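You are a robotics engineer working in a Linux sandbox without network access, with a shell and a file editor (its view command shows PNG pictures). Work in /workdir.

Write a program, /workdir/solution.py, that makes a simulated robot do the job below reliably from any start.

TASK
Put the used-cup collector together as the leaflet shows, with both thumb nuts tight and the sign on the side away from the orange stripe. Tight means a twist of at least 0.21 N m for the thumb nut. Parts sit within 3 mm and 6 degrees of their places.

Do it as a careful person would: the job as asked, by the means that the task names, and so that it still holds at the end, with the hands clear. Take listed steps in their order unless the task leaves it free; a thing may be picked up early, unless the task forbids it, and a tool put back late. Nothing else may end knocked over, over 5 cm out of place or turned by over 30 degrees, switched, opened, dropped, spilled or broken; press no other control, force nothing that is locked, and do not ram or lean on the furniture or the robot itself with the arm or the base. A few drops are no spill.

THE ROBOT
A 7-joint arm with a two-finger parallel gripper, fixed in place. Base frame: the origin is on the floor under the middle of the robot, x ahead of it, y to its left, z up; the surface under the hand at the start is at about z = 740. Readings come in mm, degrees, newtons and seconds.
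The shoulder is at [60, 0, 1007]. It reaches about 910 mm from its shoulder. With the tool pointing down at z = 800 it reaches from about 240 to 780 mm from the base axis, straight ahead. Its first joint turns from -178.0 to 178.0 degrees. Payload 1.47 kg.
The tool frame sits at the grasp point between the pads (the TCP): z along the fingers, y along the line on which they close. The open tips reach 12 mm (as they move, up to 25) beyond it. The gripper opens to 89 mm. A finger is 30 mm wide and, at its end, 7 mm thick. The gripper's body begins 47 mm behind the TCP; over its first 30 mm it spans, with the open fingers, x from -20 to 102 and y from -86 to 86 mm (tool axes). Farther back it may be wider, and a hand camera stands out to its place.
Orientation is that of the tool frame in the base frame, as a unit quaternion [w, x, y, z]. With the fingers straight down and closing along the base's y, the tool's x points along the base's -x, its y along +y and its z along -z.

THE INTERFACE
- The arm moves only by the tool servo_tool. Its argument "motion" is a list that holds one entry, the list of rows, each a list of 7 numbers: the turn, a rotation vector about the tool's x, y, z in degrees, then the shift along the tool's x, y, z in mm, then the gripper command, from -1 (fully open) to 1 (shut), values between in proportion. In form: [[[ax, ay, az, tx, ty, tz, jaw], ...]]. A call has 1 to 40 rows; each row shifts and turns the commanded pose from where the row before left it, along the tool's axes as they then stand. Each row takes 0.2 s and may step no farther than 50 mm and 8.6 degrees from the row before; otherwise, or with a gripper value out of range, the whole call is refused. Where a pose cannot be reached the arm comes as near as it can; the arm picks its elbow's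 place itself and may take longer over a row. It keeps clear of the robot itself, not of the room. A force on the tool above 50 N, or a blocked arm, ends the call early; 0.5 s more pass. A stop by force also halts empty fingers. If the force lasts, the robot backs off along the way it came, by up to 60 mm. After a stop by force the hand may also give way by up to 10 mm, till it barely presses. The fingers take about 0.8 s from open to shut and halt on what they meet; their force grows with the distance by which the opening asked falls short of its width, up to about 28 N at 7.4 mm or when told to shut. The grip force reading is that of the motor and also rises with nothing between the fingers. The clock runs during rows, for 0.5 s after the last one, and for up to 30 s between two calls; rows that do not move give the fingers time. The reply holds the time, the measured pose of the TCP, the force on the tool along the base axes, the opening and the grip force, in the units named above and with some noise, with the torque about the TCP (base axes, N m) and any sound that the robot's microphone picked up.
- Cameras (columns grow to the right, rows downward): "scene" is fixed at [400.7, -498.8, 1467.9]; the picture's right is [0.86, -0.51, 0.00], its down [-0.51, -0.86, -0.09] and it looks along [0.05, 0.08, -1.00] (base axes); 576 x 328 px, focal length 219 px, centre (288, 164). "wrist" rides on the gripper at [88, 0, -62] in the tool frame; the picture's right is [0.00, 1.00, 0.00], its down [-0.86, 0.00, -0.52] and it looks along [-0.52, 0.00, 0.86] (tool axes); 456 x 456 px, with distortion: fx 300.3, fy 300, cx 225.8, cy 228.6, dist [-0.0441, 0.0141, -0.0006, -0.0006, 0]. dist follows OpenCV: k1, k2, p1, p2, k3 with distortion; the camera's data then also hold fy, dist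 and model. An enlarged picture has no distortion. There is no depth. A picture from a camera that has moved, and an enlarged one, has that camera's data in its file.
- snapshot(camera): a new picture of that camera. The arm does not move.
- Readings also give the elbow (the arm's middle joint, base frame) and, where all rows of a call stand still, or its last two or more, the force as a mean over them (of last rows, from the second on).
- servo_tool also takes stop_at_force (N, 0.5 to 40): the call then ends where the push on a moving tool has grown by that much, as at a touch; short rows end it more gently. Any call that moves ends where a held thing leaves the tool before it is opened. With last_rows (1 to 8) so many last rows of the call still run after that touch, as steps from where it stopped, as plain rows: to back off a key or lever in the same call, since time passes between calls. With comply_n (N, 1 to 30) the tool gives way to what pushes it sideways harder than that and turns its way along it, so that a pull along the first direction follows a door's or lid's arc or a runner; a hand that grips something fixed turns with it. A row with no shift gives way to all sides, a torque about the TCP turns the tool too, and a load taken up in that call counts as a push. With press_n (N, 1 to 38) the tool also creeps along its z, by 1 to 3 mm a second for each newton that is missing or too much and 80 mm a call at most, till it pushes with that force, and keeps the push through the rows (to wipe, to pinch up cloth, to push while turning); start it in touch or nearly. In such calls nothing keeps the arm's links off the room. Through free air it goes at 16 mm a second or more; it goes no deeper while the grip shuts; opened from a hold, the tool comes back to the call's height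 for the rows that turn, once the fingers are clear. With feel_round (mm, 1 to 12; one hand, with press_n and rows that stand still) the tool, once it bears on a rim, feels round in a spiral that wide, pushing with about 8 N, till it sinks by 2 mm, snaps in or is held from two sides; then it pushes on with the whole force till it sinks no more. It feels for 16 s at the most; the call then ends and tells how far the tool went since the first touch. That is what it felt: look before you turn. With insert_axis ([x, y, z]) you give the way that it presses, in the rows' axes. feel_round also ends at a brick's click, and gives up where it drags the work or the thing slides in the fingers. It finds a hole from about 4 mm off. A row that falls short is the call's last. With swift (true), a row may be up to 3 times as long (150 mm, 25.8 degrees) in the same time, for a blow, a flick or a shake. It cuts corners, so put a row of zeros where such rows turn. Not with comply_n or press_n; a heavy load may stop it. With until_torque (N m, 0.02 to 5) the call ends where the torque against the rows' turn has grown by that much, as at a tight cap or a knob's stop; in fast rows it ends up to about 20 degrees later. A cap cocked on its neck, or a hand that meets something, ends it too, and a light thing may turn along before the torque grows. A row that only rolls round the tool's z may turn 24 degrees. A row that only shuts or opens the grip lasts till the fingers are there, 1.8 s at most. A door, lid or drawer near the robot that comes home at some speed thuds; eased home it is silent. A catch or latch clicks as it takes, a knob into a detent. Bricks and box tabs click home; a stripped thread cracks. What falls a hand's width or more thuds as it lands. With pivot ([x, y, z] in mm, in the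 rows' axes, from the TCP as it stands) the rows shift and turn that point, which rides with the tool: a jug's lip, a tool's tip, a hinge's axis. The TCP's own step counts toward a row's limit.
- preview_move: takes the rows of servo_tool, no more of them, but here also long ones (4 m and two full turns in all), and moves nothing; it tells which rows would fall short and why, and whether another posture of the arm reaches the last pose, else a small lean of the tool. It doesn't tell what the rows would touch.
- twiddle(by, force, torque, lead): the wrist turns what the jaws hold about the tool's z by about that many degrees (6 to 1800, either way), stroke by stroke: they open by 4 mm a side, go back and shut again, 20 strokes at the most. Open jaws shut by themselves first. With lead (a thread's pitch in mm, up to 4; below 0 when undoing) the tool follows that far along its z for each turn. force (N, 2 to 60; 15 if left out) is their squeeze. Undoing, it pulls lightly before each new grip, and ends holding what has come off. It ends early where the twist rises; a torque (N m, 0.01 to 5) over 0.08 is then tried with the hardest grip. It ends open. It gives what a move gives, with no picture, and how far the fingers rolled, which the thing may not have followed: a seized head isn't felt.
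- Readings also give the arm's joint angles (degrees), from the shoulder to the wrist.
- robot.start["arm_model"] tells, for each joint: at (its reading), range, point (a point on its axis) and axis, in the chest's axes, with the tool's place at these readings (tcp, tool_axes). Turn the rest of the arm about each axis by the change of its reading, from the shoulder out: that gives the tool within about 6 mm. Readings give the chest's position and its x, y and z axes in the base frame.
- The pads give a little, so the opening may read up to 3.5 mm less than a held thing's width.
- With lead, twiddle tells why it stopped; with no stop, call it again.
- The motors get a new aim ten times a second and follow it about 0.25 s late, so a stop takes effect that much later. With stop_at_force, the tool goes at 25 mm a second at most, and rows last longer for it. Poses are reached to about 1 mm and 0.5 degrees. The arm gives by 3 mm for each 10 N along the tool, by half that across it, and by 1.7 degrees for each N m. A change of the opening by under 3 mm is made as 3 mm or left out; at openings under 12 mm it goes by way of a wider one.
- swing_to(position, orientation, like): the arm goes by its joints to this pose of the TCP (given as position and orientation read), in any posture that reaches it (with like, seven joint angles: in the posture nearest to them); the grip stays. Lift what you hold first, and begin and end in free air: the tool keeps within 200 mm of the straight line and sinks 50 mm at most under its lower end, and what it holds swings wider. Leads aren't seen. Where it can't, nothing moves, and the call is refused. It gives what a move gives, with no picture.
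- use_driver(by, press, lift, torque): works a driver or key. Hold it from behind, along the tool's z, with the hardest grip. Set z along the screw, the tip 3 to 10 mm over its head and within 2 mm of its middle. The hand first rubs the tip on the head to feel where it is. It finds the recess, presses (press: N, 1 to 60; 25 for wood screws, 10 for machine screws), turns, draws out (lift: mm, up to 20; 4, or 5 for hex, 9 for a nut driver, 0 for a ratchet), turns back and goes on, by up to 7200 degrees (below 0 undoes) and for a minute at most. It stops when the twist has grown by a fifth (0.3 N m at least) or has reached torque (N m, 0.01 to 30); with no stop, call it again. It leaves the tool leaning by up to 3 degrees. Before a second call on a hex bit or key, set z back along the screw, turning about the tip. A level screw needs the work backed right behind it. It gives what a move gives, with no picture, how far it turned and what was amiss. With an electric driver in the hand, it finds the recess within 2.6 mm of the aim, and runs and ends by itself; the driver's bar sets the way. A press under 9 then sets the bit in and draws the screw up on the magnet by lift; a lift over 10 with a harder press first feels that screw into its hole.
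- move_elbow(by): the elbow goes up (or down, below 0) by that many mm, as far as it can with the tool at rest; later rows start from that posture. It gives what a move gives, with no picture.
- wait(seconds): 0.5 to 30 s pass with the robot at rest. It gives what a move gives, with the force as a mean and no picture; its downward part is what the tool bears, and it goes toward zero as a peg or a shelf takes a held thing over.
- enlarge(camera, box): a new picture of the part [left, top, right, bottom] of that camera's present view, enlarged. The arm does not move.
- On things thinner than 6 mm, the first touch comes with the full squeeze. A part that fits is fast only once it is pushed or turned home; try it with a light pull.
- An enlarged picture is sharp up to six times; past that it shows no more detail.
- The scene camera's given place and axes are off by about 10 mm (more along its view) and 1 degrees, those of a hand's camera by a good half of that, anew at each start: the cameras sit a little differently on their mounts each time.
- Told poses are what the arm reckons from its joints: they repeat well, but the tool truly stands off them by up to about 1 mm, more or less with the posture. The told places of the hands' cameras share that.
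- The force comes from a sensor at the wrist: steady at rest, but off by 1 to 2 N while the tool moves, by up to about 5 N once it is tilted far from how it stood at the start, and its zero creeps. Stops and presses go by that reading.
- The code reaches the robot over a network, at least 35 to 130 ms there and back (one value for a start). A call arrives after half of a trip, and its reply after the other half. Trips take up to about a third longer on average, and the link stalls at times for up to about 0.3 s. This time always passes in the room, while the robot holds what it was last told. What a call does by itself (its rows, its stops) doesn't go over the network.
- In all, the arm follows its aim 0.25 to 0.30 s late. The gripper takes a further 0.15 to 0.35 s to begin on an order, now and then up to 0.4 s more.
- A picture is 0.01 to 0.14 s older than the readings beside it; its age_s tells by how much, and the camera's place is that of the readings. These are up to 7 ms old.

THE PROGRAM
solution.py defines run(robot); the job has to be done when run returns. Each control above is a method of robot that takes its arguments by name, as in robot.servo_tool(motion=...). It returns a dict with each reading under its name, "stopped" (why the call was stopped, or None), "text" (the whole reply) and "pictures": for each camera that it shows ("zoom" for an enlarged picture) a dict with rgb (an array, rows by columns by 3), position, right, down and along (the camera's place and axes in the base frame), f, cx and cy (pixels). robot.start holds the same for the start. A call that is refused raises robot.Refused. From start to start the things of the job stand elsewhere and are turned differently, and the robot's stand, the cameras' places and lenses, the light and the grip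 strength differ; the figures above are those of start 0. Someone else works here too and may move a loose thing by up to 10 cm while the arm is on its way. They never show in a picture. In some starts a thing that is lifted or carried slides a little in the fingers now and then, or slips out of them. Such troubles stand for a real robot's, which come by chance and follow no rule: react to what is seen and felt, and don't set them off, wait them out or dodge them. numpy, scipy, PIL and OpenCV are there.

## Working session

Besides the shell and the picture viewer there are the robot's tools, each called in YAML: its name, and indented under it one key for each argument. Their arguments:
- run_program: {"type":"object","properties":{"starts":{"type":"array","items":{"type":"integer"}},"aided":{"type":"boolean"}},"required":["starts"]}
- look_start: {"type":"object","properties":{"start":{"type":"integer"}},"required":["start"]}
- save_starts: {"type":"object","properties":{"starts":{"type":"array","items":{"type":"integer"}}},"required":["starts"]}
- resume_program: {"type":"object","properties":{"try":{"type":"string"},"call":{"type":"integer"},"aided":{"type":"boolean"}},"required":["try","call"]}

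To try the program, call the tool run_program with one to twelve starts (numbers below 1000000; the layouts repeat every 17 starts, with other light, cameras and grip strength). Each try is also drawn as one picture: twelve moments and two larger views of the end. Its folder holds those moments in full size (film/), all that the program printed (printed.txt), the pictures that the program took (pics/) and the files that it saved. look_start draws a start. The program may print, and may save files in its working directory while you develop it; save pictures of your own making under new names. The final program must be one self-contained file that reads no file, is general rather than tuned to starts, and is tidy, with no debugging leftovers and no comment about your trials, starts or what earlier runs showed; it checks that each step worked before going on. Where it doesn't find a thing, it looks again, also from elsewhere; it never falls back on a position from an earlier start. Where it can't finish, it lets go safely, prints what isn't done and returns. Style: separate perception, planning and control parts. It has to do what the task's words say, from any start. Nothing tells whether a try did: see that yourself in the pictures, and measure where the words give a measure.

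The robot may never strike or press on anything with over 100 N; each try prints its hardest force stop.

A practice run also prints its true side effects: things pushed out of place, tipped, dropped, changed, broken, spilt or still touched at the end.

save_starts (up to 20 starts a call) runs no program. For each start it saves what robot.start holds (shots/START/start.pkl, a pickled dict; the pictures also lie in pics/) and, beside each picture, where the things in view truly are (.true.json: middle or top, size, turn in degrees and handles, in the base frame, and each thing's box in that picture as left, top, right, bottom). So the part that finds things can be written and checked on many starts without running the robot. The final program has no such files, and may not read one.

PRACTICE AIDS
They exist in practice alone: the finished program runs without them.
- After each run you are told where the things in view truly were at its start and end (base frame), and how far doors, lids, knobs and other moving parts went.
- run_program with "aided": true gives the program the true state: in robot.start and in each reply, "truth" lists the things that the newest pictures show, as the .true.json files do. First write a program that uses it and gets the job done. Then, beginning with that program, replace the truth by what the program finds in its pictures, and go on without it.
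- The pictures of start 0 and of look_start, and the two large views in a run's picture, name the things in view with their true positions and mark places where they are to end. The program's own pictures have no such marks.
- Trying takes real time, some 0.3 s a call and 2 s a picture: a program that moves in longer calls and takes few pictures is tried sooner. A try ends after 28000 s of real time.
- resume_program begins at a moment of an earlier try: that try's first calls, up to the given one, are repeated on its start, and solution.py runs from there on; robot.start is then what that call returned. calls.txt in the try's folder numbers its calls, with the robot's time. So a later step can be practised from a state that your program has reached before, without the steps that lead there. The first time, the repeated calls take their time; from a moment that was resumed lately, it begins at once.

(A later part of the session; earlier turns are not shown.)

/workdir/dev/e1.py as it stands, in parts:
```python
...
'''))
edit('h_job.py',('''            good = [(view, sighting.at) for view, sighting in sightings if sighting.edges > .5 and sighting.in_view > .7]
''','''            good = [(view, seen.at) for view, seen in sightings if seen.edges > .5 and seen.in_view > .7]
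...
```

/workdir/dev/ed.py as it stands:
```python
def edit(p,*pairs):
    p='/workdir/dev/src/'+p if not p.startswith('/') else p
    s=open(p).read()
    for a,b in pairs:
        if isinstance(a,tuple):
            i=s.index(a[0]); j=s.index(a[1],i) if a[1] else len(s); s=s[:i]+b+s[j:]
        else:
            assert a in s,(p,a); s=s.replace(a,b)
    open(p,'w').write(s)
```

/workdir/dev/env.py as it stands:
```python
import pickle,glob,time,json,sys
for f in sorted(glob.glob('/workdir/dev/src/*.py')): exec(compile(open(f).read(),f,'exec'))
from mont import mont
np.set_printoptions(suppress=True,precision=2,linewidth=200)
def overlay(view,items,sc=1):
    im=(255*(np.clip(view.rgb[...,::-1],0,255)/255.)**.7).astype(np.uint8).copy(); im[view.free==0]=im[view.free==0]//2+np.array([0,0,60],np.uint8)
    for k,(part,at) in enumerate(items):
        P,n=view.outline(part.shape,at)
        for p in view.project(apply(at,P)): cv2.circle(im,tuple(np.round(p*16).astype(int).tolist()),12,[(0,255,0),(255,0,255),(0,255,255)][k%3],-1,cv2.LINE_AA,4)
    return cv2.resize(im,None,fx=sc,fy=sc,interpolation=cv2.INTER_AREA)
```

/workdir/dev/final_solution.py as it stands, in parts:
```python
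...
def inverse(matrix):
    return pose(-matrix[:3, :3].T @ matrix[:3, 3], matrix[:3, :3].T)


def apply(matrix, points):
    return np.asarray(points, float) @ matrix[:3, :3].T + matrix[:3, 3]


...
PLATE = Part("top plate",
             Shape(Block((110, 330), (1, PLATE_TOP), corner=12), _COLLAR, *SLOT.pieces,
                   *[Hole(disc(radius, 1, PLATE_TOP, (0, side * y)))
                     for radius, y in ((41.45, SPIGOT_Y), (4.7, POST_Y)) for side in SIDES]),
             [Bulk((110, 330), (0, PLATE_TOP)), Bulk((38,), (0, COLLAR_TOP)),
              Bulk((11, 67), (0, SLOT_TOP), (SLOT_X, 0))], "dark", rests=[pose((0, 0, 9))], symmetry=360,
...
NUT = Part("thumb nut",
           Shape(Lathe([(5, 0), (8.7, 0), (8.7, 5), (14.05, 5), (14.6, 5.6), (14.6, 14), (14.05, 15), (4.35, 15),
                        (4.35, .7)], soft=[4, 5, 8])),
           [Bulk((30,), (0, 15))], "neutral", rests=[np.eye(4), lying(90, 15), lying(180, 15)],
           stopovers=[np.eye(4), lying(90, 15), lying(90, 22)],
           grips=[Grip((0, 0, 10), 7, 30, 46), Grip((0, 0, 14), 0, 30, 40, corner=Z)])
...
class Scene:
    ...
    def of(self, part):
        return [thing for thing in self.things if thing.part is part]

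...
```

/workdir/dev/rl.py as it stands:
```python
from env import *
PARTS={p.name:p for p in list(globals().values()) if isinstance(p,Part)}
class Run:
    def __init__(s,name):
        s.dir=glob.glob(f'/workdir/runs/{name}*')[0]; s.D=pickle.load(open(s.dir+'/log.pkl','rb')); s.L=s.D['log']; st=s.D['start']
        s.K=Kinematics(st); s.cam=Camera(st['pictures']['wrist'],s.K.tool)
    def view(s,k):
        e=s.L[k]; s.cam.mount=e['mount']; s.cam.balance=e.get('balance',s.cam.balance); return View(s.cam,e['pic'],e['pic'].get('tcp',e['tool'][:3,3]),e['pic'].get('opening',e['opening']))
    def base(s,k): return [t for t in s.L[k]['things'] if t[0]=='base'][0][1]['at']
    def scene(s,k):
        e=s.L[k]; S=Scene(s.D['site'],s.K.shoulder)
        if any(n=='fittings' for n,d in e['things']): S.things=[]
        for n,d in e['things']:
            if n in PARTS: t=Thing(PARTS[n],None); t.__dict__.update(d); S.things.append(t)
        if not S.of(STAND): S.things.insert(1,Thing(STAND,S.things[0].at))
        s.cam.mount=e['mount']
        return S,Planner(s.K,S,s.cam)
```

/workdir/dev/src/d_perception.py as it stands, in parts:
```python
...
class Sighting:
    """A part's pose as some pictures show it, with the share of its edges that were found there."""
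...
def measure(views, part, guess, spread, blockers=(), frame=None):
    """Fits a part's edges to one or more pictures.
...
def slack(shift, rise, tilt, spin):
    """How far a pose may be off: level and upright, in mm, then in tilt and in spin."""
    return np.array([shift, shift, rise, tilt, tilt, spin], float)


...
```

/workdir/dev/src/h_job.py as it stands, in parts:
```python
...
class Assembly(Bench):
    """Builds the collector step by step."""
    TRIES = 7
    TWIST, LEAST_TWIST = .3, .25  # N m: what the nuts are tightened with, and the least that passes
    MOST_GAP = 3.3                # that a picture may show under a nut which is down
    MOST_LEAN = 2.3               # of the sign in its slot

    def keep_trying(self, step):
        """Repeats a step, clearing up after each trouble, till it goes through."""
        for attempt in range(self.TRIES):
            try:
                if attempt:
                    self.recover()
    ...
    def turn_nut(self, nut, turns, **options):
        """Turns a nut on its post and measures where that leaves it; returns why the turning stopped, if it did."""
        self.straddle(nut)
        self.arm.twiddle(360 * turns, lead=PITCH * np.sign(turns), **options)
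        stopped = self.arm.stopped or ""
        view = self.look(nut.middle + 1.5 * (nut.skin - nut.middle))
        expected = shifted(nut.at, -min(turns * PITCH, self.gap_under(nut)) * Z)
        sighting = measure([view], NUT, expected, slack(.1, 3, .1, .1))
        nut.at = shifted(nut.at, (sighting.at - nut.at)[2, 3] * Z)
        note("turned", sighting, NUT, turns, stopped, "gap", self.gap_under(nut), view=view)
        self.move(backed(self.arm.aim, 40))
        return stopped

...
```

```bash
cd /workdir/dev; cat final.py; cat src/e_kinematics.py; sed -n '/    def pick(self/,/        tool, clear/p' final_solution.py; grep -n -i -E "note|debug|start [0-9]|trial|layout|earlier|truth|open\(|pickle|imwrite|TODO" final_solution.py | head -20
```

```text
import glob,re,ast,subprocess
s=''.join(open(f).read() for f in sorted(glob.glob('/workdir/dev/src/*.py')))
s=''.join(l for l in s.splitlines(True) if not re.search(r'\bnote\(',l))
s=s.rstrip()+'\n'
ast.parse(s); open('/workdir/dev/final_solution.py','w').write(s)
print(len(s.splitlines()),'lines; long:',[(i+1,len(l)) for i,l in enumerate(s.splitlines()) if len(l)>120])
t=ast.parse(s)
names=[n.id for n in ast.walk(t) if isinstance(n,ast.Name) and isinstance(n.ctx,ast.Load)]+[n.attr for n in ast.walk(t) if isinstance(n,ast.Attribute) and isinstance(n.ctx,ast.Load)]
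defs={n.name for n in ast.walk(t) if isinstance(n,(ast.FunctionDef,ast.ClassDef))}|{n.id for n in ast.walk(t) if isinstance(n,ast.Name) and isinstance(n.ctx,ast.Store)}|{n.attr for n in ast.walk(t) if isinstance(n,ast.Attribute) and isinstance(n.ctx,ast.Store)}|{(a.asname or a.name) for n in ast.walk(t) if isinstance(n,(ast.Import,ast.ImportFrom)) for a in n.names}
print('unused:',sorted(d for d in defs if d not in names))
for f in ast.walk(t):
    if isinstance(f,ast.FunctionDef):
        st={n.id for n in ast.walk(f) if isinstance(n,ast.Name) and isinstance(n.ctx,ast.Store)}|{a.arg for a in f.args.args}; ld={n.id for n in ast.walk(f) if isinstance(n,ast.Name) and isinstance(n.ctx,ast.Load)}
        if st-ld-{'_','self'}: print(f.name,st-ld-{'_','self'})
print([ (i+1,l) for i,l in enumerate(s.splitlines()) if l!=l.rstrip()], re.findall(r'\n{4,}.*',s))
# ============================================================================
# Planning
# ============================================================================

def hand(position, facing, lean=0.):
    """A tool pose with the fingers down and the camera looking towards `facing`.

    A positive lean swings the fingertips towards the camera's side.
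    """
    return pose(position, turn(Z, facing) @ turn(Y, lean) @ np.diag([-1., 1, -1]))


class Kinematics:
    """The arm's postures with the elbow straight up."""
    FREE = [0, 1, 3, 4, 5, 6]

    def __init__(self, start):
        model = start["arm_model"]
        chest = pose(start["chest position"], np.transpose(start["chest axes"]))
        self.rest, limits = np.array(model["at"]), np.array(model["range"])
        self.lowest = np.maximum(limits[:, 0] + 10, [-180, -50, -180, 36, -120, -60, -180])
        self.highest = np.minimum(limits[:, 1] - [10, 10, 10, 3, 10, 10, 10], [180, 180, 180, 180, 120, 180, 180])
        self.points = apply(chest, model["point"])
        self.axes = unit(np.array(model["axis"]) @ chest[:3, :3].T)
        self.tool = chest @ pose(model["tcp"], Rotation.from_matrix(np.transpose(model["tool_axes"])).as_matrix())
        self.shoulder = self.points[0]

    def forward(self, joints):
        """The tool's pose, and the point and the axis of each joint."""
        turns = Rotation.from_rotvec(self.axes * (joints - self.rest)[:, None], degrees=True).as_matrix()
        moved, points, axes = np.eye(4), [], []
        for point, axis, rotation in zip(self.points, self.axes, turns):
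            points.append(apply(moved, point))
            axes.append(moved[:3, :3] @ axis)
            moved = moved @ pose(point - rotation @ point, rotation)
        return moved @ self.tool, np.array(points), np.array(axes)

    def solve(self, tool):
        """Joint angles for a tool pose, or None where it is out of easy reach."""
        bearing = heading(tool[:3, 3] - 250 * tool[:3, 2] - self.shoulder)
        level = turn_between(tool[:3, 2], -Z) @ tool[:3, 0]
        joints = np.array([bearing, 10, 0, 100, 0, 70, wrap(bearing - heading(level))])
        for _ in range(30):
            reached, points, axes = self.forward(joints)
            miss = np.r_[tool[:3, 3] - reached[:3, 3], 3.5 * turn_vector(tool[:3, :3] @ reached[:3, :3].T)]
            if np.abs(miss).max() < .3:
                joints[6] = wrap(joints[6])
                within = ((joints > self.lowest) & (joints < self.highest)).all()
                return joints if within and abs(joints[5]) > 12 else None  # a straight wrist moves badly
            effect = np.c_[np.radians(np.cross(axes, reached[:3, 3] - points)), 3.5 * axes][self.FREE].T
            step = np.linalg.solve(effect.T @ effect + .02 * np.eye(6), effect.T @ miss)
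            joints[self.FREE] += step * min(1, 25 / np.abs(step).max())
        return None


    def pick(self, thing, grip, hold, spin):
        """Takes the thing with this grasp, and lifts it."""
        arm, part, thing.at = self.arm, thing.part, thing.at @ spin
        thing.tried.append(thing.at @ hold)
        arm.set_fingers(grip.opening)
        standoff = tip_reach(grip.opening) + 10 - apply(inverse(hold), part.skin)[:, 2].min()
        self.travel(self.planner.way_out(thing.at @ hold, int(np.clip(standoff, 20, 70)), self.riding()))
        view = self.look(thing.skin)
        flat = part is not PLATE and settled(part, thing.at, self.base.at[2, 3]) is not None
        spread = slack(2.5, .15, .3, 1.5) if flat else slack(2.5, 2, 1.5, 1.5)
        if part is SIGN and thing.upright:
            spread[4] = 2.5  # it may lean in its holder
        sighting = measure([view], part, thing.at, spread, self.others(thing), levelled(thing.at, thing.at[2, 3]))
        if sighting.in_view > .3:
            if sighting.merit < .3:
                thing.doubtful = True
                raise Trouble(f"the {part.name} is not where it was")
            thing.at = sighting.at
        tool, clear = thing.at @ hold, arm.aim
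1007:        """Notes that the base has moved with all that is on it."""
1327:    def ways_into_the_open(self, thing):
1360:        points, ways, strokes = hand_points(0), self.ways_into_the_open(thing), []
1390:    """An earlier step has come undone."""
1590:        """Notes the missing parts that these pictures show; True if none is missing any more."""
```

```bash
cd /workdir/runs; for d in 046_*; do echo $d; grep -E "dropped|TROUBLE|met:|stopover|pushed" $d/notes.txt | cut -c1-130; grep -E "turned" $d/notes.txt | tail -3 | sed 's/.*tilt[0-9.]* //' | tr '\n' ';' | sed 's/the twist at the wrist rose to the torque asked for/TQ/g'; echo; grep straight $d/notes.txt | tail -1 | cut -c1-100; done
```

```text
046_start164
81/325 TROUBLE: the drain funnel is not where it was
91/368 met: [ 1.06 -0.11 -7.85 -0.25  0.09  0.17] 74.50 stopped in row 10: the force on the tool
92/369 TROUBLE: the fingers met something on the way to the drain funnel
2.50 TQ gap -0.81;2.50 TQ gap -0.04;2.50 TQ gap -0.31;
133/537 straight: sign m0.86 e0.86 v0.81 at[ 45.7  -0.6 149. ] tilt1.3 0.99 {-1: 0.7, 1: 1.549999999
046_start165
49/199 met: [-0.06 -0.07  0.09 -0.16 -0.17 -0.14] 46.00 stopped in row 7: the force on the tool 
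99/409 TROUBLE: the arm was stopped on its way (stopped in row 3: the held thing left the tool; the commanded pose is now the meas
100/412 dropped: drain funnel [  -4.59 -256.33   82.82]
132/538 TROUBLE: the arm was stopped on its way (the held thing left the tool; the commanded pose is now the measured one)
133/541 dropped: sign [-125.51 -150.41  149.85]
2.50 TQ gap 0.74;2.50 TQ gap 0.40;2.50 TQ gap 1.38;
152/617 straight: sign m0.90 e0.90 v0.86 at[ 45.5   1.3 150.3] tilt1.7 1.73 {-1: 1.2, 1: 1.2}
046_start166
2.50 TQ gap 0.14;2.50 TQ gap 0.38;2.50 TQ gap -0.05;
115/443 straight: sign m0.91 e0.91 v0.81 at[ 44.5  -0.7 150.1] tilt1.2 1.10 {-1: 1.2, 1: 1.2}
046_start167
53/195 TROUBLE: the thumb nut is not where it was
76/280 TROUBLE: the arm was stopped on its way (the held thing left the tool; the commanded pose is now the measured one)
77/283 dropped: thumb nut [-171.77 -276.32   67.97]
2.50 TQ gap 2.07;2.50 TQ gap 0.82;2.50 TQ gap 2.41;
138/553 straight: sign m0.73 e0.73 v0.81 at[ 44.1  -0.1 150. ] tilt1.2 -1.17 {-1: 1.2, 1: 0.7}
046_start168
2.50 TQ gap 0.13;2.50 TQ gap 0.92;2.50 TQ gap 0.44;
109/432 straight: sign m0.90 e0.90 v0.80 at[ 45.4   0.2 149.9] tilt0.9 0.84 {-1: 1.2, 1: 1.2}
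046_start169
2.50 TQ gap -0.16;2.50 TQ gap 1.10;2.50 TQ gap -0.11;
115/459 straight: sign m0.80 e0.80 v0.80 at[ 45.5  -0.2 149.5] tilt1.7 1.48 {-1: 1.0499999999999998,
```

```bash
cd /workdir/dev; grep -E "thumb nut|carrier" ../runs/046_start167/notes.txt | grep -E "fitted|turned|carrier|lowered" | tail -14 | cut -c1-110; cat > t46.py <<'E'
from rl import *
ims=[]
for name in ('046_start167','042_start158','046_start166','046_start164'):
    R=Run(name); ks=[k for k,e in enumerate(R.L) if e['tag']=='turned']
    for k in ks[-3:]:
        v=R.view(k); at=R.L[k]['items'][0][1]; B=R.base(k); S,P=R.scene(k)
        s=measure([v],NUT,at,slack(1.5,3,.1,.1)); s0=Sighting([v],NUT,at,[]); pl=S.of(PLATE)[0]
        print(name[-3:],k,'logged %.2f'%s0.merit,(inverse(B)@at)[:3,3].round(1),'free %.2f'%s.merit,(inverse(B)@s.at)[:3,3].round(1),'tcp',apply(inverse(B),v.tool[:3,3]).round(1),'tool x',(B[:3,:3].T@v.tool[:3,0]).round(1))
    if len(ims)<4: ims+=[overlay(v,[(NUT,at)]),overlay(v,[(NUT,s.at)])]
cv2.imwrite('/tmp/m.png',np.hstack(ims))
E
python t46.py
```

```text
90/347 carrier: base m0.04 e0.80 v0.03 at[ 0.2 -1.   0.1] tilt0.0 [ 0.23 -0.96  0.06  0.03  0.   -0.02]
93/353 fitted: thumb nut m0.54 e0.54 v0.96 at[  0.  146.9 157.7] tilt0.4 [ 0.04 -0.08  0.18  0.41  0.04 -0.  ]
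95/360 turned: thumb nut m0.56 e0.56 v1.00 at[ -0.1 147.1 155.1] tilt0.1 2.50  gap 5.10
96/368 turned: thumb nut m0.52 e0.52 v1.00 at[ -0.1 147.  152. ] tilt0.1 2.50  gap 1.96
97/376 turned: thumb nut m0.42 e0.42 v1.00 at[  0.1 147.1 151.1] tilt0.2 0.76  gap 1.11
98/384 turned: thumb nut m0.40 e0.40 v1.00 at[   0.1 -147.4  155.2] tilt0.1 2.50  gap 5.22
99/392 turned: thumb nut m0.36 e0.36 v1.00 at[   0.1 -147.4  151.9] tilt0.1 2.50  gap 1.94
100/400 turned: thumb nut m0.36 e0.36 v1.00 at[  -0.3 -147.5  152.1] tilt0.1 0.75  gap 2.09
101/408 turned: thumb nut m0.37 e0.37 v1.00 at[  -0.2 -147.7  152.1] tilt0.1 2.50 the twist at the wrist rose 
102/416 turned: thumb nut m0.35 e0.35 v1.00 at[  0.1 147.  150.8] tilt0.2 2.50 the twist at the wrist rose to 
103/424 turned: thumb nut m0.43 e0.43 v1.00 at[   0.2 -147.8  152.4] tilt0.1 2.50 the twist at the wrist rose 
110/456 carrier: top plate m0.47 e0.58 v0.30 at[ -0.3   0.8 144.3] tilt0.1 [-0.06  0.7  -0.17 -0.15  0.02 -0.0
120/491 carrier: drain funnel m0.74 e0.74 v0.61 at[ -0.7  -0.2 128.5] tilt0.1 [-0.36 -1.    0.24  0.02 -0.02  
130/528 carrier: top plate m0.36 e0.46 v0.40 at[ -0.6   0.2 144.4] tilt0.2 [-0.41  0.1  -0.    0.04  0.   -0.1
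167 101 logged 0.37 [  -0.2 -147.7  152.1] free 0.52 [   0.1 -146.8  150.9] tcp [  -0.2 -147.2  179.9] tool x [-0.3 -0.9 -0. ]
167 102 logged 0.35 [  0.1 147.  150.8] free 0.40 [  0.6 147.6 150.2] tcp [  0.4 147.1 178.6] tool x [-0.5 -0.9  0. ]
167 103 logged 0.43 [   0.2 -147.8  152.4] free 0.55 [  -0.7 -146.6  150.8] tcp [  -0.2 -147.3  180.1] tool x [ 0.6 -0.8  0. ]
158 82 logged 0.55 [  -1.  -148.3  152.6] free 0.65 [  -1.1 -147.4  151.6] tcp [  -1.3 -148.7  177.1] tool x [-0. -1. -0.]
158 83 logged 0.44 [  -1.2 -148.3  151.2] free 0.46 [  -1.2 -148.   151.4] tcp [  -1.2 -146.8  181. ] tool x [ 0.  1. -0.]
158 85 logged 0.59 [  -1.2 -148.3  152.2] free 0.65 [  -1.3 -147.7  151.6] tcp [  -1.5 -148.6  179. ] tool x [-0. -1. -0.]
166 81 logged 0.61 [   0.  -147.   150.1] free 0.61 [   0.  -147.   150.2] tcp [   0.2 -147.4  178.7] tool x [ 0.5 -0.9 -0. ]
166 82 logged 0.52 [ -0.1 147.2 150.4] free 0.53 [ -0.1 147.1 150.3] tcp [ -0.  146.9 177. ] tool x [ 1.  -0.2 -0. ]
166 83 logged 0.46 [  -0.1 -147.1  149.9] free 0.44 [  -0.1 -147.3  149.8] tcp [   0.2 -147.   177.3] tool x [ 0.  1. -0.]
164 75 logged 0.56 [   0.3 -147.9  149.2] free 0.56 [   0.2 -147.9  149.1] tcp [   1.7 -148.2  179.7] tool x [ 1.  -0.2 -0. ]
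164 76 logged 0.71 [  0.9 145.  150. ] free 0.71 [  0.5 144.4 149.2] tcp [  1.4 145.3 178.5] tool x [0.7 0.7 0. ]
164 77 logged 0.62 [   0.9 -147.5  149.7] free 0.66 [   0.9 -147.1  149.3] tcp [   1.  -147.1  176.9] tool x [ 0.4 -0.9 -0. ]
```

View /tmp/m.png

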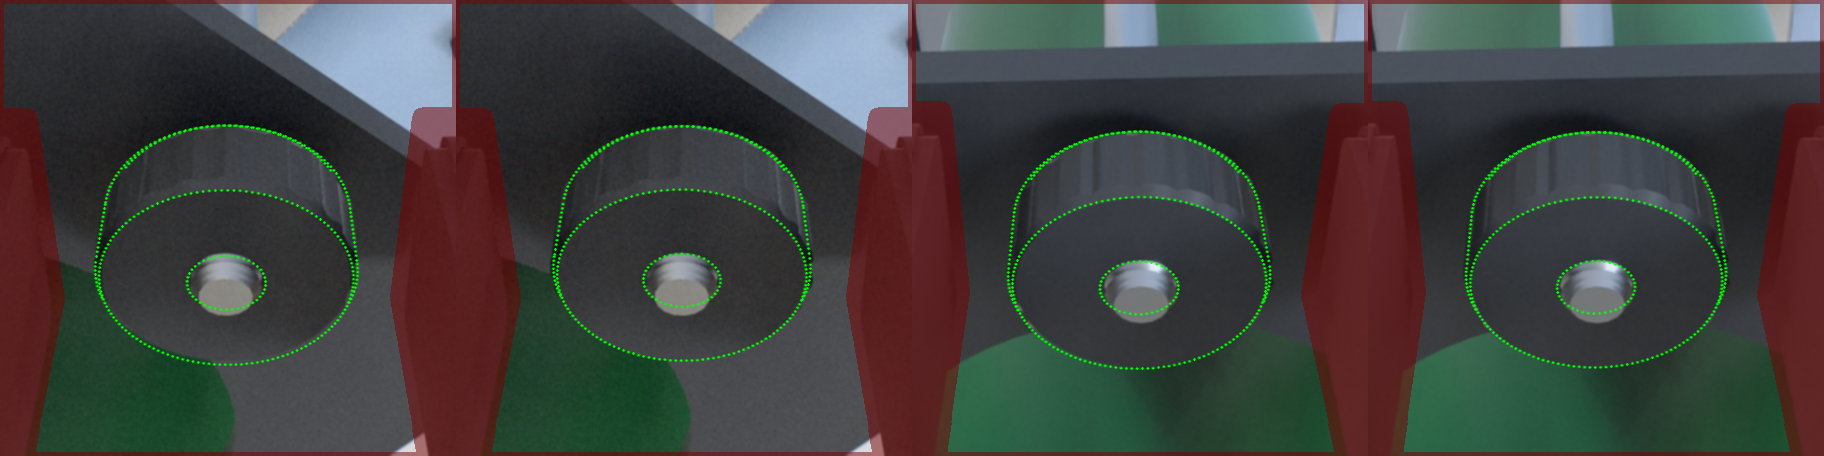

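```bash
cd /workdir/dev; cat > t47.py <<'E'
from rl import *
import re
rows=[]; steps=[]
for d in sorted(glob.glob('/workdir/runs/03[6-9]_*')+glob.glob('/workdir/runs/04[0-6]_*')):
    try: R=Run(d.split('/')[-1])
    except Exception as e: continue
    N={int(l.split('/')[0]):l for l in open(d+'/notes.txt') if ' turned:' in l}
    for k,l in N.items():
        if 'asked for' not in l: continue
        at=R.L[k]['items'][0][1]; old=float(l.split('gap')[1]); v=R.view(k); r=[old]
        for sp in (1.,2.):
            s=measure([v],NUT,at,slack(sp,3,.1,.1)); r.append(old+(s.at-at)[2,3])
        rows.append(r)
rows=np.array(rows); print(len(rows)); print(np.percentile(rows,[0,2,10,50,90,98,100],axis=0).T, rows.std(0))
E
python t47.py
```

```text
105
[[-0.81 -0.32  0.02  0.54  1.1   2.4   2.58]
 [-0.91 -0.82 -0.33  0.4   1.1   1.61  1.71]
 [-0.91 -0.72 -0.33  0.4   1.15  1.6   1.7 ]] [0.57 0.55 0.55]
```

```bash
cd /workdir/dev; python - <<'E'
from ed import edit
edit('h_job.py',("slack(.1, 3, .1, .1))","slack(1.5, 3, .1, .1))"),
("    MOST_GAP = 3.3                # that a picture may show under a nut which is down","    MOST_GAP = 3                  # that a picture may show under a nut which is down"))
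E
python final.py && cp final_solution.py ../solution.py && cp -r src src_bak8 && cd .. && python -c "import solution; print('import ok')" && md5sum solution.py
```

```text
2071 lines; long: []
unused: ['_', '__init__', 'run']
edges {'eye'}
[] []
import ok
962fb634e58a6c8aefd3f1803ebc046f  solution.py
```

run_program:
  starts: [170,171,172,173,174,175,176,177,178,179]

```text
start 170: the program ran to its end; ended at 1786 s after 485 calls; force stops 0; side effects: none; picture: runs/047_start170/film.png
truly, at the start (base frame, mm): drain bottle middle [173.0, -573.0, 800.0], turned -164.0 degrees; top plate middle [220.0, -269.0, 761.0], turned 44.0 degrees; cup tube middle [388.0, -100.0, 805.0], turned -139.0 degrees; cup tube middle [614.0, -239.0, 805.0], turned 16.0 degrees; drain funnel middle [81.0, -691.0, 759.0], turned -26.0 degrees; strainer middle [23.0, -477.0, 752.0], turned -57.0 degrees; cup sign middle [22.0, -567.0, 795.0], turned -135.0 degrees; thumb nut middle [111.0, -524.0, 747.0], turned -105.0 degrees; thumb nut middle [60.0, -407.0, 747.0], turned -39.0 degrees; cup collector base middle [325.0, -396.0, 824.0], turned -135.0 degrees; cup collector leaflet middle [455.0, -526.0, 973.0], turned -135.0 degrees
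truly, at the end (base frame, mm): drain bottle middle [325.0, -397.0, 814.0], turned -90.0 degrees; top plate middle [325.0, -395.0, 902.0], turned -135.0 degrees; cup tube middle [267.0, -454.0, 819.0], turned 146.0 degrees; cup tube middle [383.0, -339.0, 819.0], turned -120.0 degrees; drain funnel middle [81.0, -691.0, 759.0], turned -26.0 degrees; strainer middle [23.0, -477.0, 752.0], turned -57.0 degrees; cup sign middle [22.0, -567.0, 795.0], turned -135.0 degrees; thumb nut middle [221.0, -499.0, 912.0], turned 125.0 degrees; thumb nut middle [429.0, -292.0, 897.0], turned -166.0 degrees; cup collector leaflet middle [455.0, -526.0, 973.0], turned -135.0 degrees; cup collector base middle [325.0, -396.0, 824.0], turned -135.0 degrees
truly, parts that move: brown tea-break box left inner wall turns from 90 (shut) to 0 (open) degrees: 0 at the start, 0 to 0 on the way, 0 at the end; brown tea-break box left lid wing turns from 90 (shut) to 0 (open) degrees: 0 at the start, 0 to 0 on the way, 0 at the end; brown tea-break box left wall top turns from 90 (shut) to 0 (open) degrees: 0 at the start, 0 to 0 on the way, 0 at the end
Trying again: the thumb nut is not where it was.
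Trying again: a thumb nut does not run down its thread.
Trying again: a thumb nut does not run down its thread.
Trying again: a thumb nut does not run down its thread.
Trying again: a thumb nut does not run down its thread.
Trying again: a thumb nut does not run down its thread.
Trying again: a thumb nut does not run down its thread.
Stopped: a thumb nut does not run down its thread. Not done: the thumb nuts, the funnel, the strainer, the sign.

start 171: the program ran to its end; ended at 1070 s after 483 calls; force stops 0; side effects: none; picture: runs/047_start171/film.png
truly, at the start (base frame, mm): drain bottle middle [630.0, -399.0, 800.0], turned 131.0 degrees; top plate middle [345.0, -100.0, 761.0], turned -90.0 degrees; cup tube middle [399.0, 204.0, 805.0], turned 103.0 degrees; cup tube middle [567.0, 241.0, 805.0], turned 72.0 degrees; drain funnel middle [487.0, -455.0, 775.0], turned 10.0 degrees; strainer middle [464.0, -345.0, 752.0], turned 20.0 degrees; cup sign middle [417.0, -435.0, 795.0], turned -90.0 degrees; thumb nut middle [315.0, -321.0, 747.0], turned -78.0 degrees; thumb nut middle [348.0, -438.0, 747.0], turned -19.0 degrees
truly, at the end (base frame, mm): drain bottle middle [510.0, -99.0, 814.0], turned -49.0 degrees; top plate middle [510.0, -100.0, 895.0], turned -90.0 degrees; cup tube middle [510.0, -181.0, 819.0], turned 43.0 degrees; cup tube middle [510.0, -18.0, 819.0], turned 41.0 degrees; drain funnel middle [510.0, -101.0, 903.0], turned -35.0 degrees; strainer middle [510.0, -102.0, 939.0], turned -100.0 degrees; cup sign middle [556.0, -101.0, 945.0], turned 90.0 degrees; thumb nut middle [510.0, -247.0, 897.0], turned 13.0 degrees; thumb nut middle [510.0, 47.0, 897.0], turned 101.0 degrees; cup collector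 leaflet middle [694.0, -100.0, 973.0], turned -90.0 degrees; cup collector base middle [510.0, -100.0, 824.0], turned -90.0 degrees
truly, parts that move: brown tea-break box left inner wall turns from 90 (shut) to 0 (open) degrees: 0 at the start, 0 to 0 on the way, 0 at the end; brown tea-break box left outer wall turns from 90 (shut) to 0 (open) degrees: -0 at the start, -0 to -0 on the way, -0 at the end; brown tea-break box left back ear turns from 90 (shut) to 0 (open) degrees: 0 at the start, 0 to 0 on the way, 0 at the end; brown tea-break box left lid wing turns from 90 (shut) to 0 (open) degrees: 0 at the start, 0 to 0 on the way, 0 at the end; brown tea-break box left front ear turns from 90 (shut) to 0 (open) degrees: -0 at the start, -0 to -0 on the way, -0 at the end
Trying again: the thumb nut is not where it was.
The collector is put together.

start 172: the program ran to its end; ended at 1044 s after 480 calls; force stops 0; side effects: none; picture: runs/047_start172/film.png
truly, at the start (base frame, mm): drain bottle middle [671.0, -295.0, 800.0], turned -123.0 degrees; top plate middle [495.0, -50.0, 761.0], turned -90.0 degrees; cup tube middle [510.0, 325.0, 805.0], turned -92.0 degrees; cup tube middle [769.0, 315.0, 805.0], turned -126.0 degrees; drain funnel middle [790.0, -342.0, 775.0], turned 96.0 degrees; strainer middle [575.0, -270.0, 752.0], turned -141.0 degrees; cup sign middle [567.0, -385.0, 795.0], turned -90.0 degrees; cup collector base middle [660.0, -50.0, 824.0], turned -90.0 degrees; cup collector leaflet middle [844.0, -50.0, 973.0], turned -90.0 degrees
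truly, at the end (base frame, mm): drain bottle middle [660.0, -50.0, 814.0], turned -108.0 degrees; top plate middle [660.0, -50.0, 895.0], turned -90.0 degrees; cup tube middle [660.0, 32.0, 819.0], turned 132.0 degrees; cup tube middle [660.0, -132.0, 819.0], turned -171.0 degrees; drain funnel middle [660.0, -50.0, 903.0], turned 35.0 degrees; strainer middle [660.0, -51.0, 939.0], turned 38.0 degrees; cup sign middle [705.0, -50.0, 945.0], turned -90.0 degrees; thumb nut middle [660.0, 97.0, 897.0], turned -31.0 degrees; thumb nut middle [660.0, -197.0, 897.0], turned 16.0 degrees; cup collector leaflet middle [844.0, -50.0, 973.0], turned -90.0 degrees; cup collector base middle [660.0, -50.0, 824.0], turned -90.0 degrees
truly, parts that move: brown tea-break box left inner wall turns from 90 (shut) to 0 (open) degrees: 0 at the start, 0 to 0 on the way, 0 at the end; brown tea-break box left lid wing turns from 90 (shut) to 0 (open) degrees: 0 at the start, 0 to 0 on the way, 0 at the end; brown tea-break box left back ear turns from 90 (shut) to 0 (open) degrees: 0 at the start, 0 to 0 on the way, 0 at the end; brown tea-break box left outer wall turns from 90 (shut) to 0 (open) degrees: -0 at the start, -0 to -0 on the way, -0 at the end; brown tea-break box left wall top turns from 90 (shut) to 0 (open) degrees: 0 at the start, 0 to 0 on the way, 0 at the end
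The collector is put together.

start 173: the program ran to its end; ended at 975 s after 445 calls; force stops 0; side effects: none; picture: runs/047_start173/film.png
truly, at the start (base frame, mm): drain bottle middle [485.0, -409.0, 800.0], turned -89.0 degrees; top plate middle [345.0, -150.0, 761.0], turned -90.0 degrees; cup tube middle [348.0, 191.0, 805.0], turned -2.0 degrees; cup tube middle [520.0, 173.0, 805.0], turned 160.0 degrees; drain funnel middle [568.0, -462.0, 775.0], turned 166.0 degrees; strainer middle [363.0, -370.0, 752.0], turned -82.0 degrees; cup sign middle [417.0, -485.0, 795.0], turned -90.0 degrees; thumb nut middle [289.0, -414.0, 747.0], turned 53.0 degrees; thumb nut middle [348.0, -452.0, 747.0], turned -136.0 degrees; cup collector leaflet middle [691.0, -152.0, 973.0], turned -90.0 degrees; cup collector base middle [510.0, -150.0, 824.0], turned -90.0 degrees
truly, at the end (base frame, mm): drain bottle middle [510.0, -151.0, 814.0], turned -59.0 degrees; top plate middle [510.0, -151.0, 895.0], turned -90.0 degrees; cup tube middle [510.0, -68.0, 819.0], turned -17.0 degrees; cup tube middle [510.0, -231.0, 819.0], turned -95.0 degrees; drain funnel middle [511.0, -151.0, 903.0], turned 136.0 degrees; strainer middle [511.0, -152.0, 939.0], turned -52.0 degrees; cup sign middle [556.0, -150.0, 945.0], turned -90.0 degrees; thumb nut middle [510.0, -3.0, 897.0], turned 157.0 degrees; thumb nut middle [510.0, -297.0, 897.0], turned -1.0 degrees; cup collector leaflet middle [691.0, -152.0, 973.0], turned -90.0 degrees; cup collector base middle [510.0, -150.0, 824.0], turned -90.0 degrees
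truly, parts that move: brown tea-break box left inner wall turns from 90 (shut) to 0 (open) degrees: 0 at the start, 0 to 0 on the way, 0 at the end
The collector is put together.

start 174: the program ran to its end; ended at 1060 s after 501 calls; force stops 0; side effects: none; picture: runs/047_start174/film.png
truly, at the start (base frame, mm): drain bottle middle [208.0, -571.0, 800.0], turned -100.0 degrees; top plate middle [308.0, -262.0, 761.0], turned 48.0 degrees; cup tube middle [502.0, -57.0, 805.0], turned 3.0 degrees; cup tube middle [583.0, -201.0, 805.0], turned 163.0 degrees; drain funnel middle [300.0, -774.0, 775.0], turned -23.0 degrees; strainer middle [225.0, -687.0, 752.0], turned -166.0 degrees; cup sign middle [93.0, -567.0, 795.0], turned -135.0 degrees; thumb nut middle [141.0, -429.0, 747.0], turned -65.0 degrees; thumb nut middle [60.0, -474.0, 747.0], turned 115.0 degrees
truly, at the end (base frame, mm): top plate middle [396.0, -395.0, 895.0], turned -135.0 degrees; cup tube middle [454.0, -338.0, 819.0], turned 123.0 degrees; cup tube middle [338.0, -454.0, 819.0], turned 43.0 degrees; drain funnel middle [396.0, -396.0, 903.0], turned -53.0 degrees; strainer middle [396.0, -396.0, 939.0], turned -166.0 degrees; cup sign middle [427.0, -426.0, 945.0], turned 45.0 degrees; thumb nut middle [292.0, -500.0, 897.0], turned 12.0 degrees; thumb nut middle [500.0, -292.0, 897.0], turned -65.0 degrees; cup collector leaflet middle [526.0, -526.0, 973.0], turned -135.0 degrees; cup collector base middle [396.0, -396.0, 824.0], turned -135.0 degrees
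truly, parts that move: brown tea-break box left inner wall turns from 90 (shut) to 0 (open) degrees: 0 at the start, 0 to 0 on the way, 0 at the end; brown tea-break box left wall top turns from 90 (shut) to 0 (open) degrees: 0 at the start, 0 to 0 on the way, 0 at the end; brown tea-break box left outer wall turns from 90 (shut) to 0 (open) degrees: -0 at the start, -0 to -0 on the way, -0 at the end; brown tea-break box left back ear turns from 90 (shut) to 0 (open) degrees: 0 at the start, 0 to 0 on the way, 0 at the end; brown tea-break box left lid wing turns from 90 (shut) to 0 (open) degrees: 0 at the start, 0 to 0 on the way, 0 at the end
Trying again: the arm was stopped on its way (stopped in row 3: the held thing left the tool; the commanded pose is now the measured one).
The collector is put together.

start 175: the program ran to its end; ended at 1054 s after 461 calls; force stops 0; side effects: none; picture: runs/047_start175/film.png
truly, at the start (base frame, mm): drain bottle middle [342.0, -292.0, 800.0], turned -12.0 degrees; top plate middle [308.0, -77.0, 761.0], turned -92.0 degrees; cup tube middle [289.0, 207.0, 805.0], turned 135.0 degrees; cup tube middle [474.0, 308.0, 805.0], turned 51.0 degrees; drain funnel middle [444.0, -433.0, 760.0], turned -49.0 degrees; strainer middle [624.0, -316.0, 752.0], turned -77.0 degrees; cup sign middle [367.0, -385.0, 795.0], turned -90.0 degrees; thumb nut middle [305.0, -408.0, 747.0], turned 80.0 degrees; thumb nut middle [232.0, -326.0, 747.0], turned 43.0 degrees; cup collector leaflet middle [644.0, -50.0, 973.0], turned -90.0 degrees; cup collector base middle [460.0, -50.0, 824.0], turned -90.0 degrees
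truly, at the end (base frame, mm): top plate middle [460.0, -50.0, 895.0], turned -90.0 degrees; cup tube middle [460.0, -131.0, 819.0], turned 119.0 degrees; cup tube middle [459.0, 32.0, 819.0], turned 171.0 degrees; drain funnel middle [460.0, -50.0, 903.0], turned -120.0 degrees; strainer middle [460.0, -50.0, 939.0], turned 59.0 degrees; cup sign middle [504.0, -50.0, 945.0], turned -90.0 degrees; thumb nut middle [460.0, 97.0, 897.0], turned -39.0 degrees; thumb nut middle [460.0, -197.0, 897.0], turned 97.0 degrees; cup collector leaflet middle [644.0, -50.0, 973.0], turned -90.0 degrees; cup collector base middle [460.0, -50.0, 824.0], turned -90.0 degrees
truly, parts that move: brown tea-break box left inner wall turns from 90 (shut) to 0 (open) degrees: 0 at the start, 0 to 0 on the way, 0 at the end
The collector is put together.

start 176: the program ran to its end; ended at 1022 s after 469 calls; force stops 0; side effects: none; picture: runs/047_start176/film.png
truly, at the start (base frame, mm): drain bottle middle [547.0, -172.0, 800.0], turned -82.0 degrees; top plate middle [395.0, 50.0, 761.0], turned -90.0 degrees; cup tube middle [362.0, 405.0, 805.0], turned -133.0 degrees; cup tube middle [541.0, 305.0, 805.0], turned 51.0 degrees; drain funnel middle [734.0, -206.0, 775.0], turned -57.0 degrees; strainer middle [399.0, -200.0, 752.0], turned -53.0 degrees; cup sign middle [466.0, -285.0, 795.0], turned -90.0 degrees; thumb nut middle [394.0, -307.0, 747.0], turned -36.0 degrees; thumb nut middle [473.0, -169.0, 747.0], turned -149.0 degrees; green tea pack middle [410.0, -460.0, 749.0], turned -86.0 degrees; cup collector base middle [560.0, 50.0, 824.0], turned -90.0 degrees; cup collector leaflet middle [744.0, 50.0, 973.0], turned -90.0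 degrees
truly, at the end (base frame, mm): drain bottle middle [559.0, 49.0, 814.0], turned -67.0 degrees; top plate middle [560.0, 50.0, 895.0], turned -90.0 degrees; cup tube middle [560.0, 132.0, 819.0], turned 32.0 degrees; cup tube middle [560.0, -32.0, 819.0], turned -69.0 degrees; drain funnel middle [561.0, 50.0, 903.0], turned 18.0 degrees; strainer middle [561.0, 49.0, 939.0], turned 38.0 degrees; cup sign middle [605.0, 50.0, 945.0], turned -90.0 degrees; thumb nut middle [560.0, 197.0, 897.0], turned -105.0 degrees; thumb nut middle [560.0, -97.0, 897.0], turned -156.0 degrees; cup collector leaflet middle [744.0, 50.0, 973.0], turned -90.0 degrees; cup collector base middle [560.0, 50.0, 824.0], turned -90.0 degrees
truly, parts that move: brown tea-break box left inner wall turns from 90 (shut) to 0 (open) degrees: 0 at the start, 0 to 0 on the way, 0 at the end; brown tea-break box left wall top turns from 90 (shut) to 0 (open) degrees: 0 at the start, 0 to 0 on the way, 0 at the end; brown tea-break box left outer wall turns from 90 (shut) to 0 (open) degrees: -0 at the start, -0 to -0 on the way, -0 at the end; brown tea-break box left back ear turns from 90 (shut) to 0 (open) degrees: 0 at the start, 0 to 0 on the way, 0 at the end; brown tea-break box left lid wing turns from 90 (shut) to 0 (open) degrees: 0 at the start, 0 to 0 on the way, 0 at the end
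The collector is put together.

start 177: the program ran to its end; ended at 1064 s after 474 calls; force stops 0; side effects: none; picture: runs/047_start177/film.png
truly, at the start (base frame, mm): drain bottle middle [453.0, -208.0, 800.0], turned -87.0 degrees; top plate middle [295.0, 50.0, 761.0], turned -90.0 degrees; cup tube middle [275.0, 349.0, 805.0], turned 141.0 degrees; cup tube middle [419.0, 308.0, 805.0], turned 11.0 degrees; drain funnel middle [510.0, -299.0, 775.0], turned 178.0 degrees; strainer middle [314.0, -206.0, 752.0], turned -28.0 degrees; cup sign middle [366.0, -285.0, 795.0], turned -90.0 degrees; thumb nut middle [237.0, -155.0, 747.0], turned 105.0 degrees; thumb nut middle [321.0, -286.0, 747.0], turned 69.0 degrees; cup collector leaflet middle [645.0, 48.0, 973.0], turned -91.0 degrees; cup collector base middle [460.0, 50.0, 824.0], turned -90.0 degrees
truly, at the end (base frame, mm): top plate middle [459.0, 51.0, 895.0], turned -90.0 degrees; cup tube middle [460.0, 132.0, 819.0], turned -130.0 degrees; cup tube middle [459.0, -32.0, 819.0], turned -77.0 degrees; drain funnel middle [459.0, 51.0, 903.0], turned 167.0 degrees; strainer middle [458.0, 51.0, 939.0], turned 62.0 degrees; cup sign middle [503.0, 50.0, 945.0], turned 90.0 degrees; thumb nut middle [459.0, -97.0, 897.0], turned 24.0 degrees; thumb nut middle [460.0, 197.0, 897.0], turned -136.0 degrees; cup collector leaflet middle [645.0, 48.0, 973.0], turned -91.0 degrees; cup collector base middle [459.0, 50.0, 824.0], turned -90.0 degrees
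truly, parts that move: brown tea-break box left inner wall turns from 90 (shut) to 0 (open) degrees: 0 at the start, 0 to 0 on the way, 0 at the end
Trying again: the thumb nut is not where it was.
The collector is put together.

start 178: the program ran to its end; ended at 1831 s after 790 calls; force stops 0; side effects: none; picture: runs/047_start178/film.png
truly, at the start (base frame, mm): drain bottle middle [190.0, -652.0, 800.0], turned 48.0 degrees; top plate middle [266.0, -248.0, 758.0], turned -135.0 degrees; cup tube middle [432.0, 19.0, 805.0], turned -4.0 degrees; cup tube middle [566.0, -204.0, 805.0], turned 85.0 degrees; drain funnel middle [125.0, -549.0, 775.0], turned 123.0 degrees; strainer middle [-8.0, -476.0, 752.0], turned -130.0 degrees; cup sign middle [22.0, -567.0, 795.0], turned -135.0 degrees; thumb nut middle [54.0, -437.0, 747.0], turned 20.0 degrees; thumb nut middle [87.0, -368.0, 747.0], turned -12.0 degrees; cup collector leaflet middle [455.0, -526.0, 973.0], turned -135.0 degrees; cup collector base middle [325.0, -396.0, 824.0], turned -135.0 degrees
truly, at the end (base frame, mm): drain bottle middle [325.0, -396.0, 814.0], turned -87.0 degrees; top plate middle [325.0, -396.0, 895.0], turned -135.0 degrees; cup tube middle [383.0, -337.0, 819.0], turned -20.0 degrees; cup tube middle [267.0, -453.0, 819.0], turned 159.0 degrees; drain funnel middle [325.0, -396.0, 903.0], turned 153.0 degrees; strainer middle [325.0, -396.0, 939.0], turned 169.0 degrees; cup sign middle [356.0, -428.0, 945.0], turned -135.0 degrees; thumb nut middle [221.0, -500.0, 897.0], turned 125.0 degrees; thumb nut middle [429.0, -292.0, 897.0], turned 142.0 degrees; cup collector leaflet middle [455.0, -526.0, 973.0], turned -135.0 degrees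; cup collector base middle [325.0, -396.0, 824.0], turned -135.0 degrees
truly, parts that move: brown tea-break box left lid wing turns from 90 (shut) to 0 (open) degrees: 0 at the start, 0 to 0 on the way, 0 at the end; brown tea-break box left inner wall turns from 90 (shut) to 0 (open) degrees: 0 at the start, 0 to 0 on the way, 0 at the end
Trying again: the arm was stopped on its way (the held thing left the tool; the commanded pose is now the measured one).
Trying again: the arm was stopped on its way (the held thing left the tool; the commanded pose is now the measured one).
Trying again: the arm was stopped on its way (stopped in row 3: the held thing left the tool; the commanded pose is now the measured one).
Trying again: the sign does not go in.
Trying again: the arm was stopped on its way (the held thing left the tool; the commanded pose is now the measured one).
The collector is put together.

start 179: the program ran to its end; ended at 995 s after 446 calls; force stops 0; side effects: none; picture: runs/047_start179/film.png
truly, at the start (base frame, mm): drain bottle middle [236.0, -576.0, 800.0], turned -133.0 degrees; top plate middle [377.0, -226.0, 757.0], turned -133.0 degrees; cup tube middle [598.0, -6.0, 805.0], turned -134.0 degrees; cup tube middle [726.0, -193.0, 805.0], turned 65.0 degrees; drain funnel middle [327.0, -670.0, 775.0], turned -44.0 degrees; strainer middle [215.0, -424.0, 752.0], turned -149.0 degrees; cup sign middle [128.0, -531.0, 795.0], turned -135.0 degrees; thumb nut middle [162.0, -323.0, 747.0], turned -36.0 degrees; thumb nut middle [134.0, -399.0, 747.0], turned -50.0 degrees; green tea pack middle [-35.0, -615.0, 749.0], turned -131.0 degrees; brown tea-break box left inner wall middle [-208.0, -621.0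, 741.0], turned to 0.0 degrees (shut 90.0, open 0.0)
truly, at the end (base frame, mm): top plate middle [431.0, -361.0, 895.0], turned -135.0 degrees; cup tube middle [489.0, -302.0, 819.0], turned 122.0 degrees; cup tube middle [374.0, -418.0, 819.0], turned 170.0 degrees; drain funnel middle [431.0, -361.0, 903.0], turned 47.0 degrees; strainer middle [431.0, -362.0, 939.0], turned -73.0 degrees; cup sign middle [462.0, -392.0, 945.0], turned 45.0 degrees; thumb nut middle [535.0, -256.0, 897.0], turned -170.0 degrees; thumb nut middle [327.0, -464.0, 897.0], turned 53.0 degrees; cup collector leaflet middle [561.0, -491.0, 973.0], turned -135.0 degrees; cup collector base middle [431.0, -360.0, 824.0], turned -135.0 degrees
truly, parts that move: brown tea-break box left inner wall turns from 90 (shut) to 0 (open) degrees: 0 at the start, 0 to 0 on the way, 0 at the end; brown tea-break box left wall top turns from 90 (shut) to 0 (open) degrees: 0 at the start, 0 to 0 on the way, 0 at the end; brown tea-break box left lid wing turns from 90 (shut) to 0 (open) degrees: 0 at the start, 0 to 0 on the way, 0 at the end; brown tea-break box left outer wall turns from 90 (shut) to 0 (open) degrees: -0 at the start, -0 to -0 on the way, -0 at the end
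The collector is put together.
```

```bash
cd /workdir/runs/047_start170; ls; ls film pics | head -30; grep -n -E "twiddle" calls.txt | cut -c1-330 | head -24
```

```text
calls.txt
film
film.png
pics
printed.txt
solution.py
film:
00_0s.png
01_38s.png
02_103s.png
03_130s.png
04_185s.png
05_258s.png
06_370s.png
07_629s.png
08_1081s.png
09_1341s.png
10_1587s.png
11_1786s.png

pics:
000_scene.json
000_scene.png
000_wrist.json
000_wrist.png
004_zoom.json
004_zoom.png
007_zoom.json
007_zoom.png
012_zoom.json
012_zoom.png
017_zoom.json
017_zoom.png
022_zoom.json
022_zoom.png
027_zoom.json
292:292 558.6 s twiddle
300:300 629.4 s twiddle
308:308 679.2 s twiddle
316:316 751.3 s twiddle
324:324 768.1 s twiddle
333:333 844.3 s twiddle
341:341 916.9 s twiddle
349:349 933.7 s twiddle
358:358 1009.4 s twiddle
366:366 1081.4 s twiddle
374:374 1098.2 s twiddle
383:383 1174.9 s twiddle
391:391 1248.0 s twiddle
399:399 1264.7 s twiddle
408:408 1341.2 s twiddle
416:416 1412.7 s twiddle
424:424 1429.5 s twiddle
433:433 1506.5 s twiddle
441:441 1579.5 s twiddle
449:449 1596.3 s twiddle
458:458 1673.9 s twiddle
466:466 1746.4 s twiddle
474:474 1763.2 s twiddle
```

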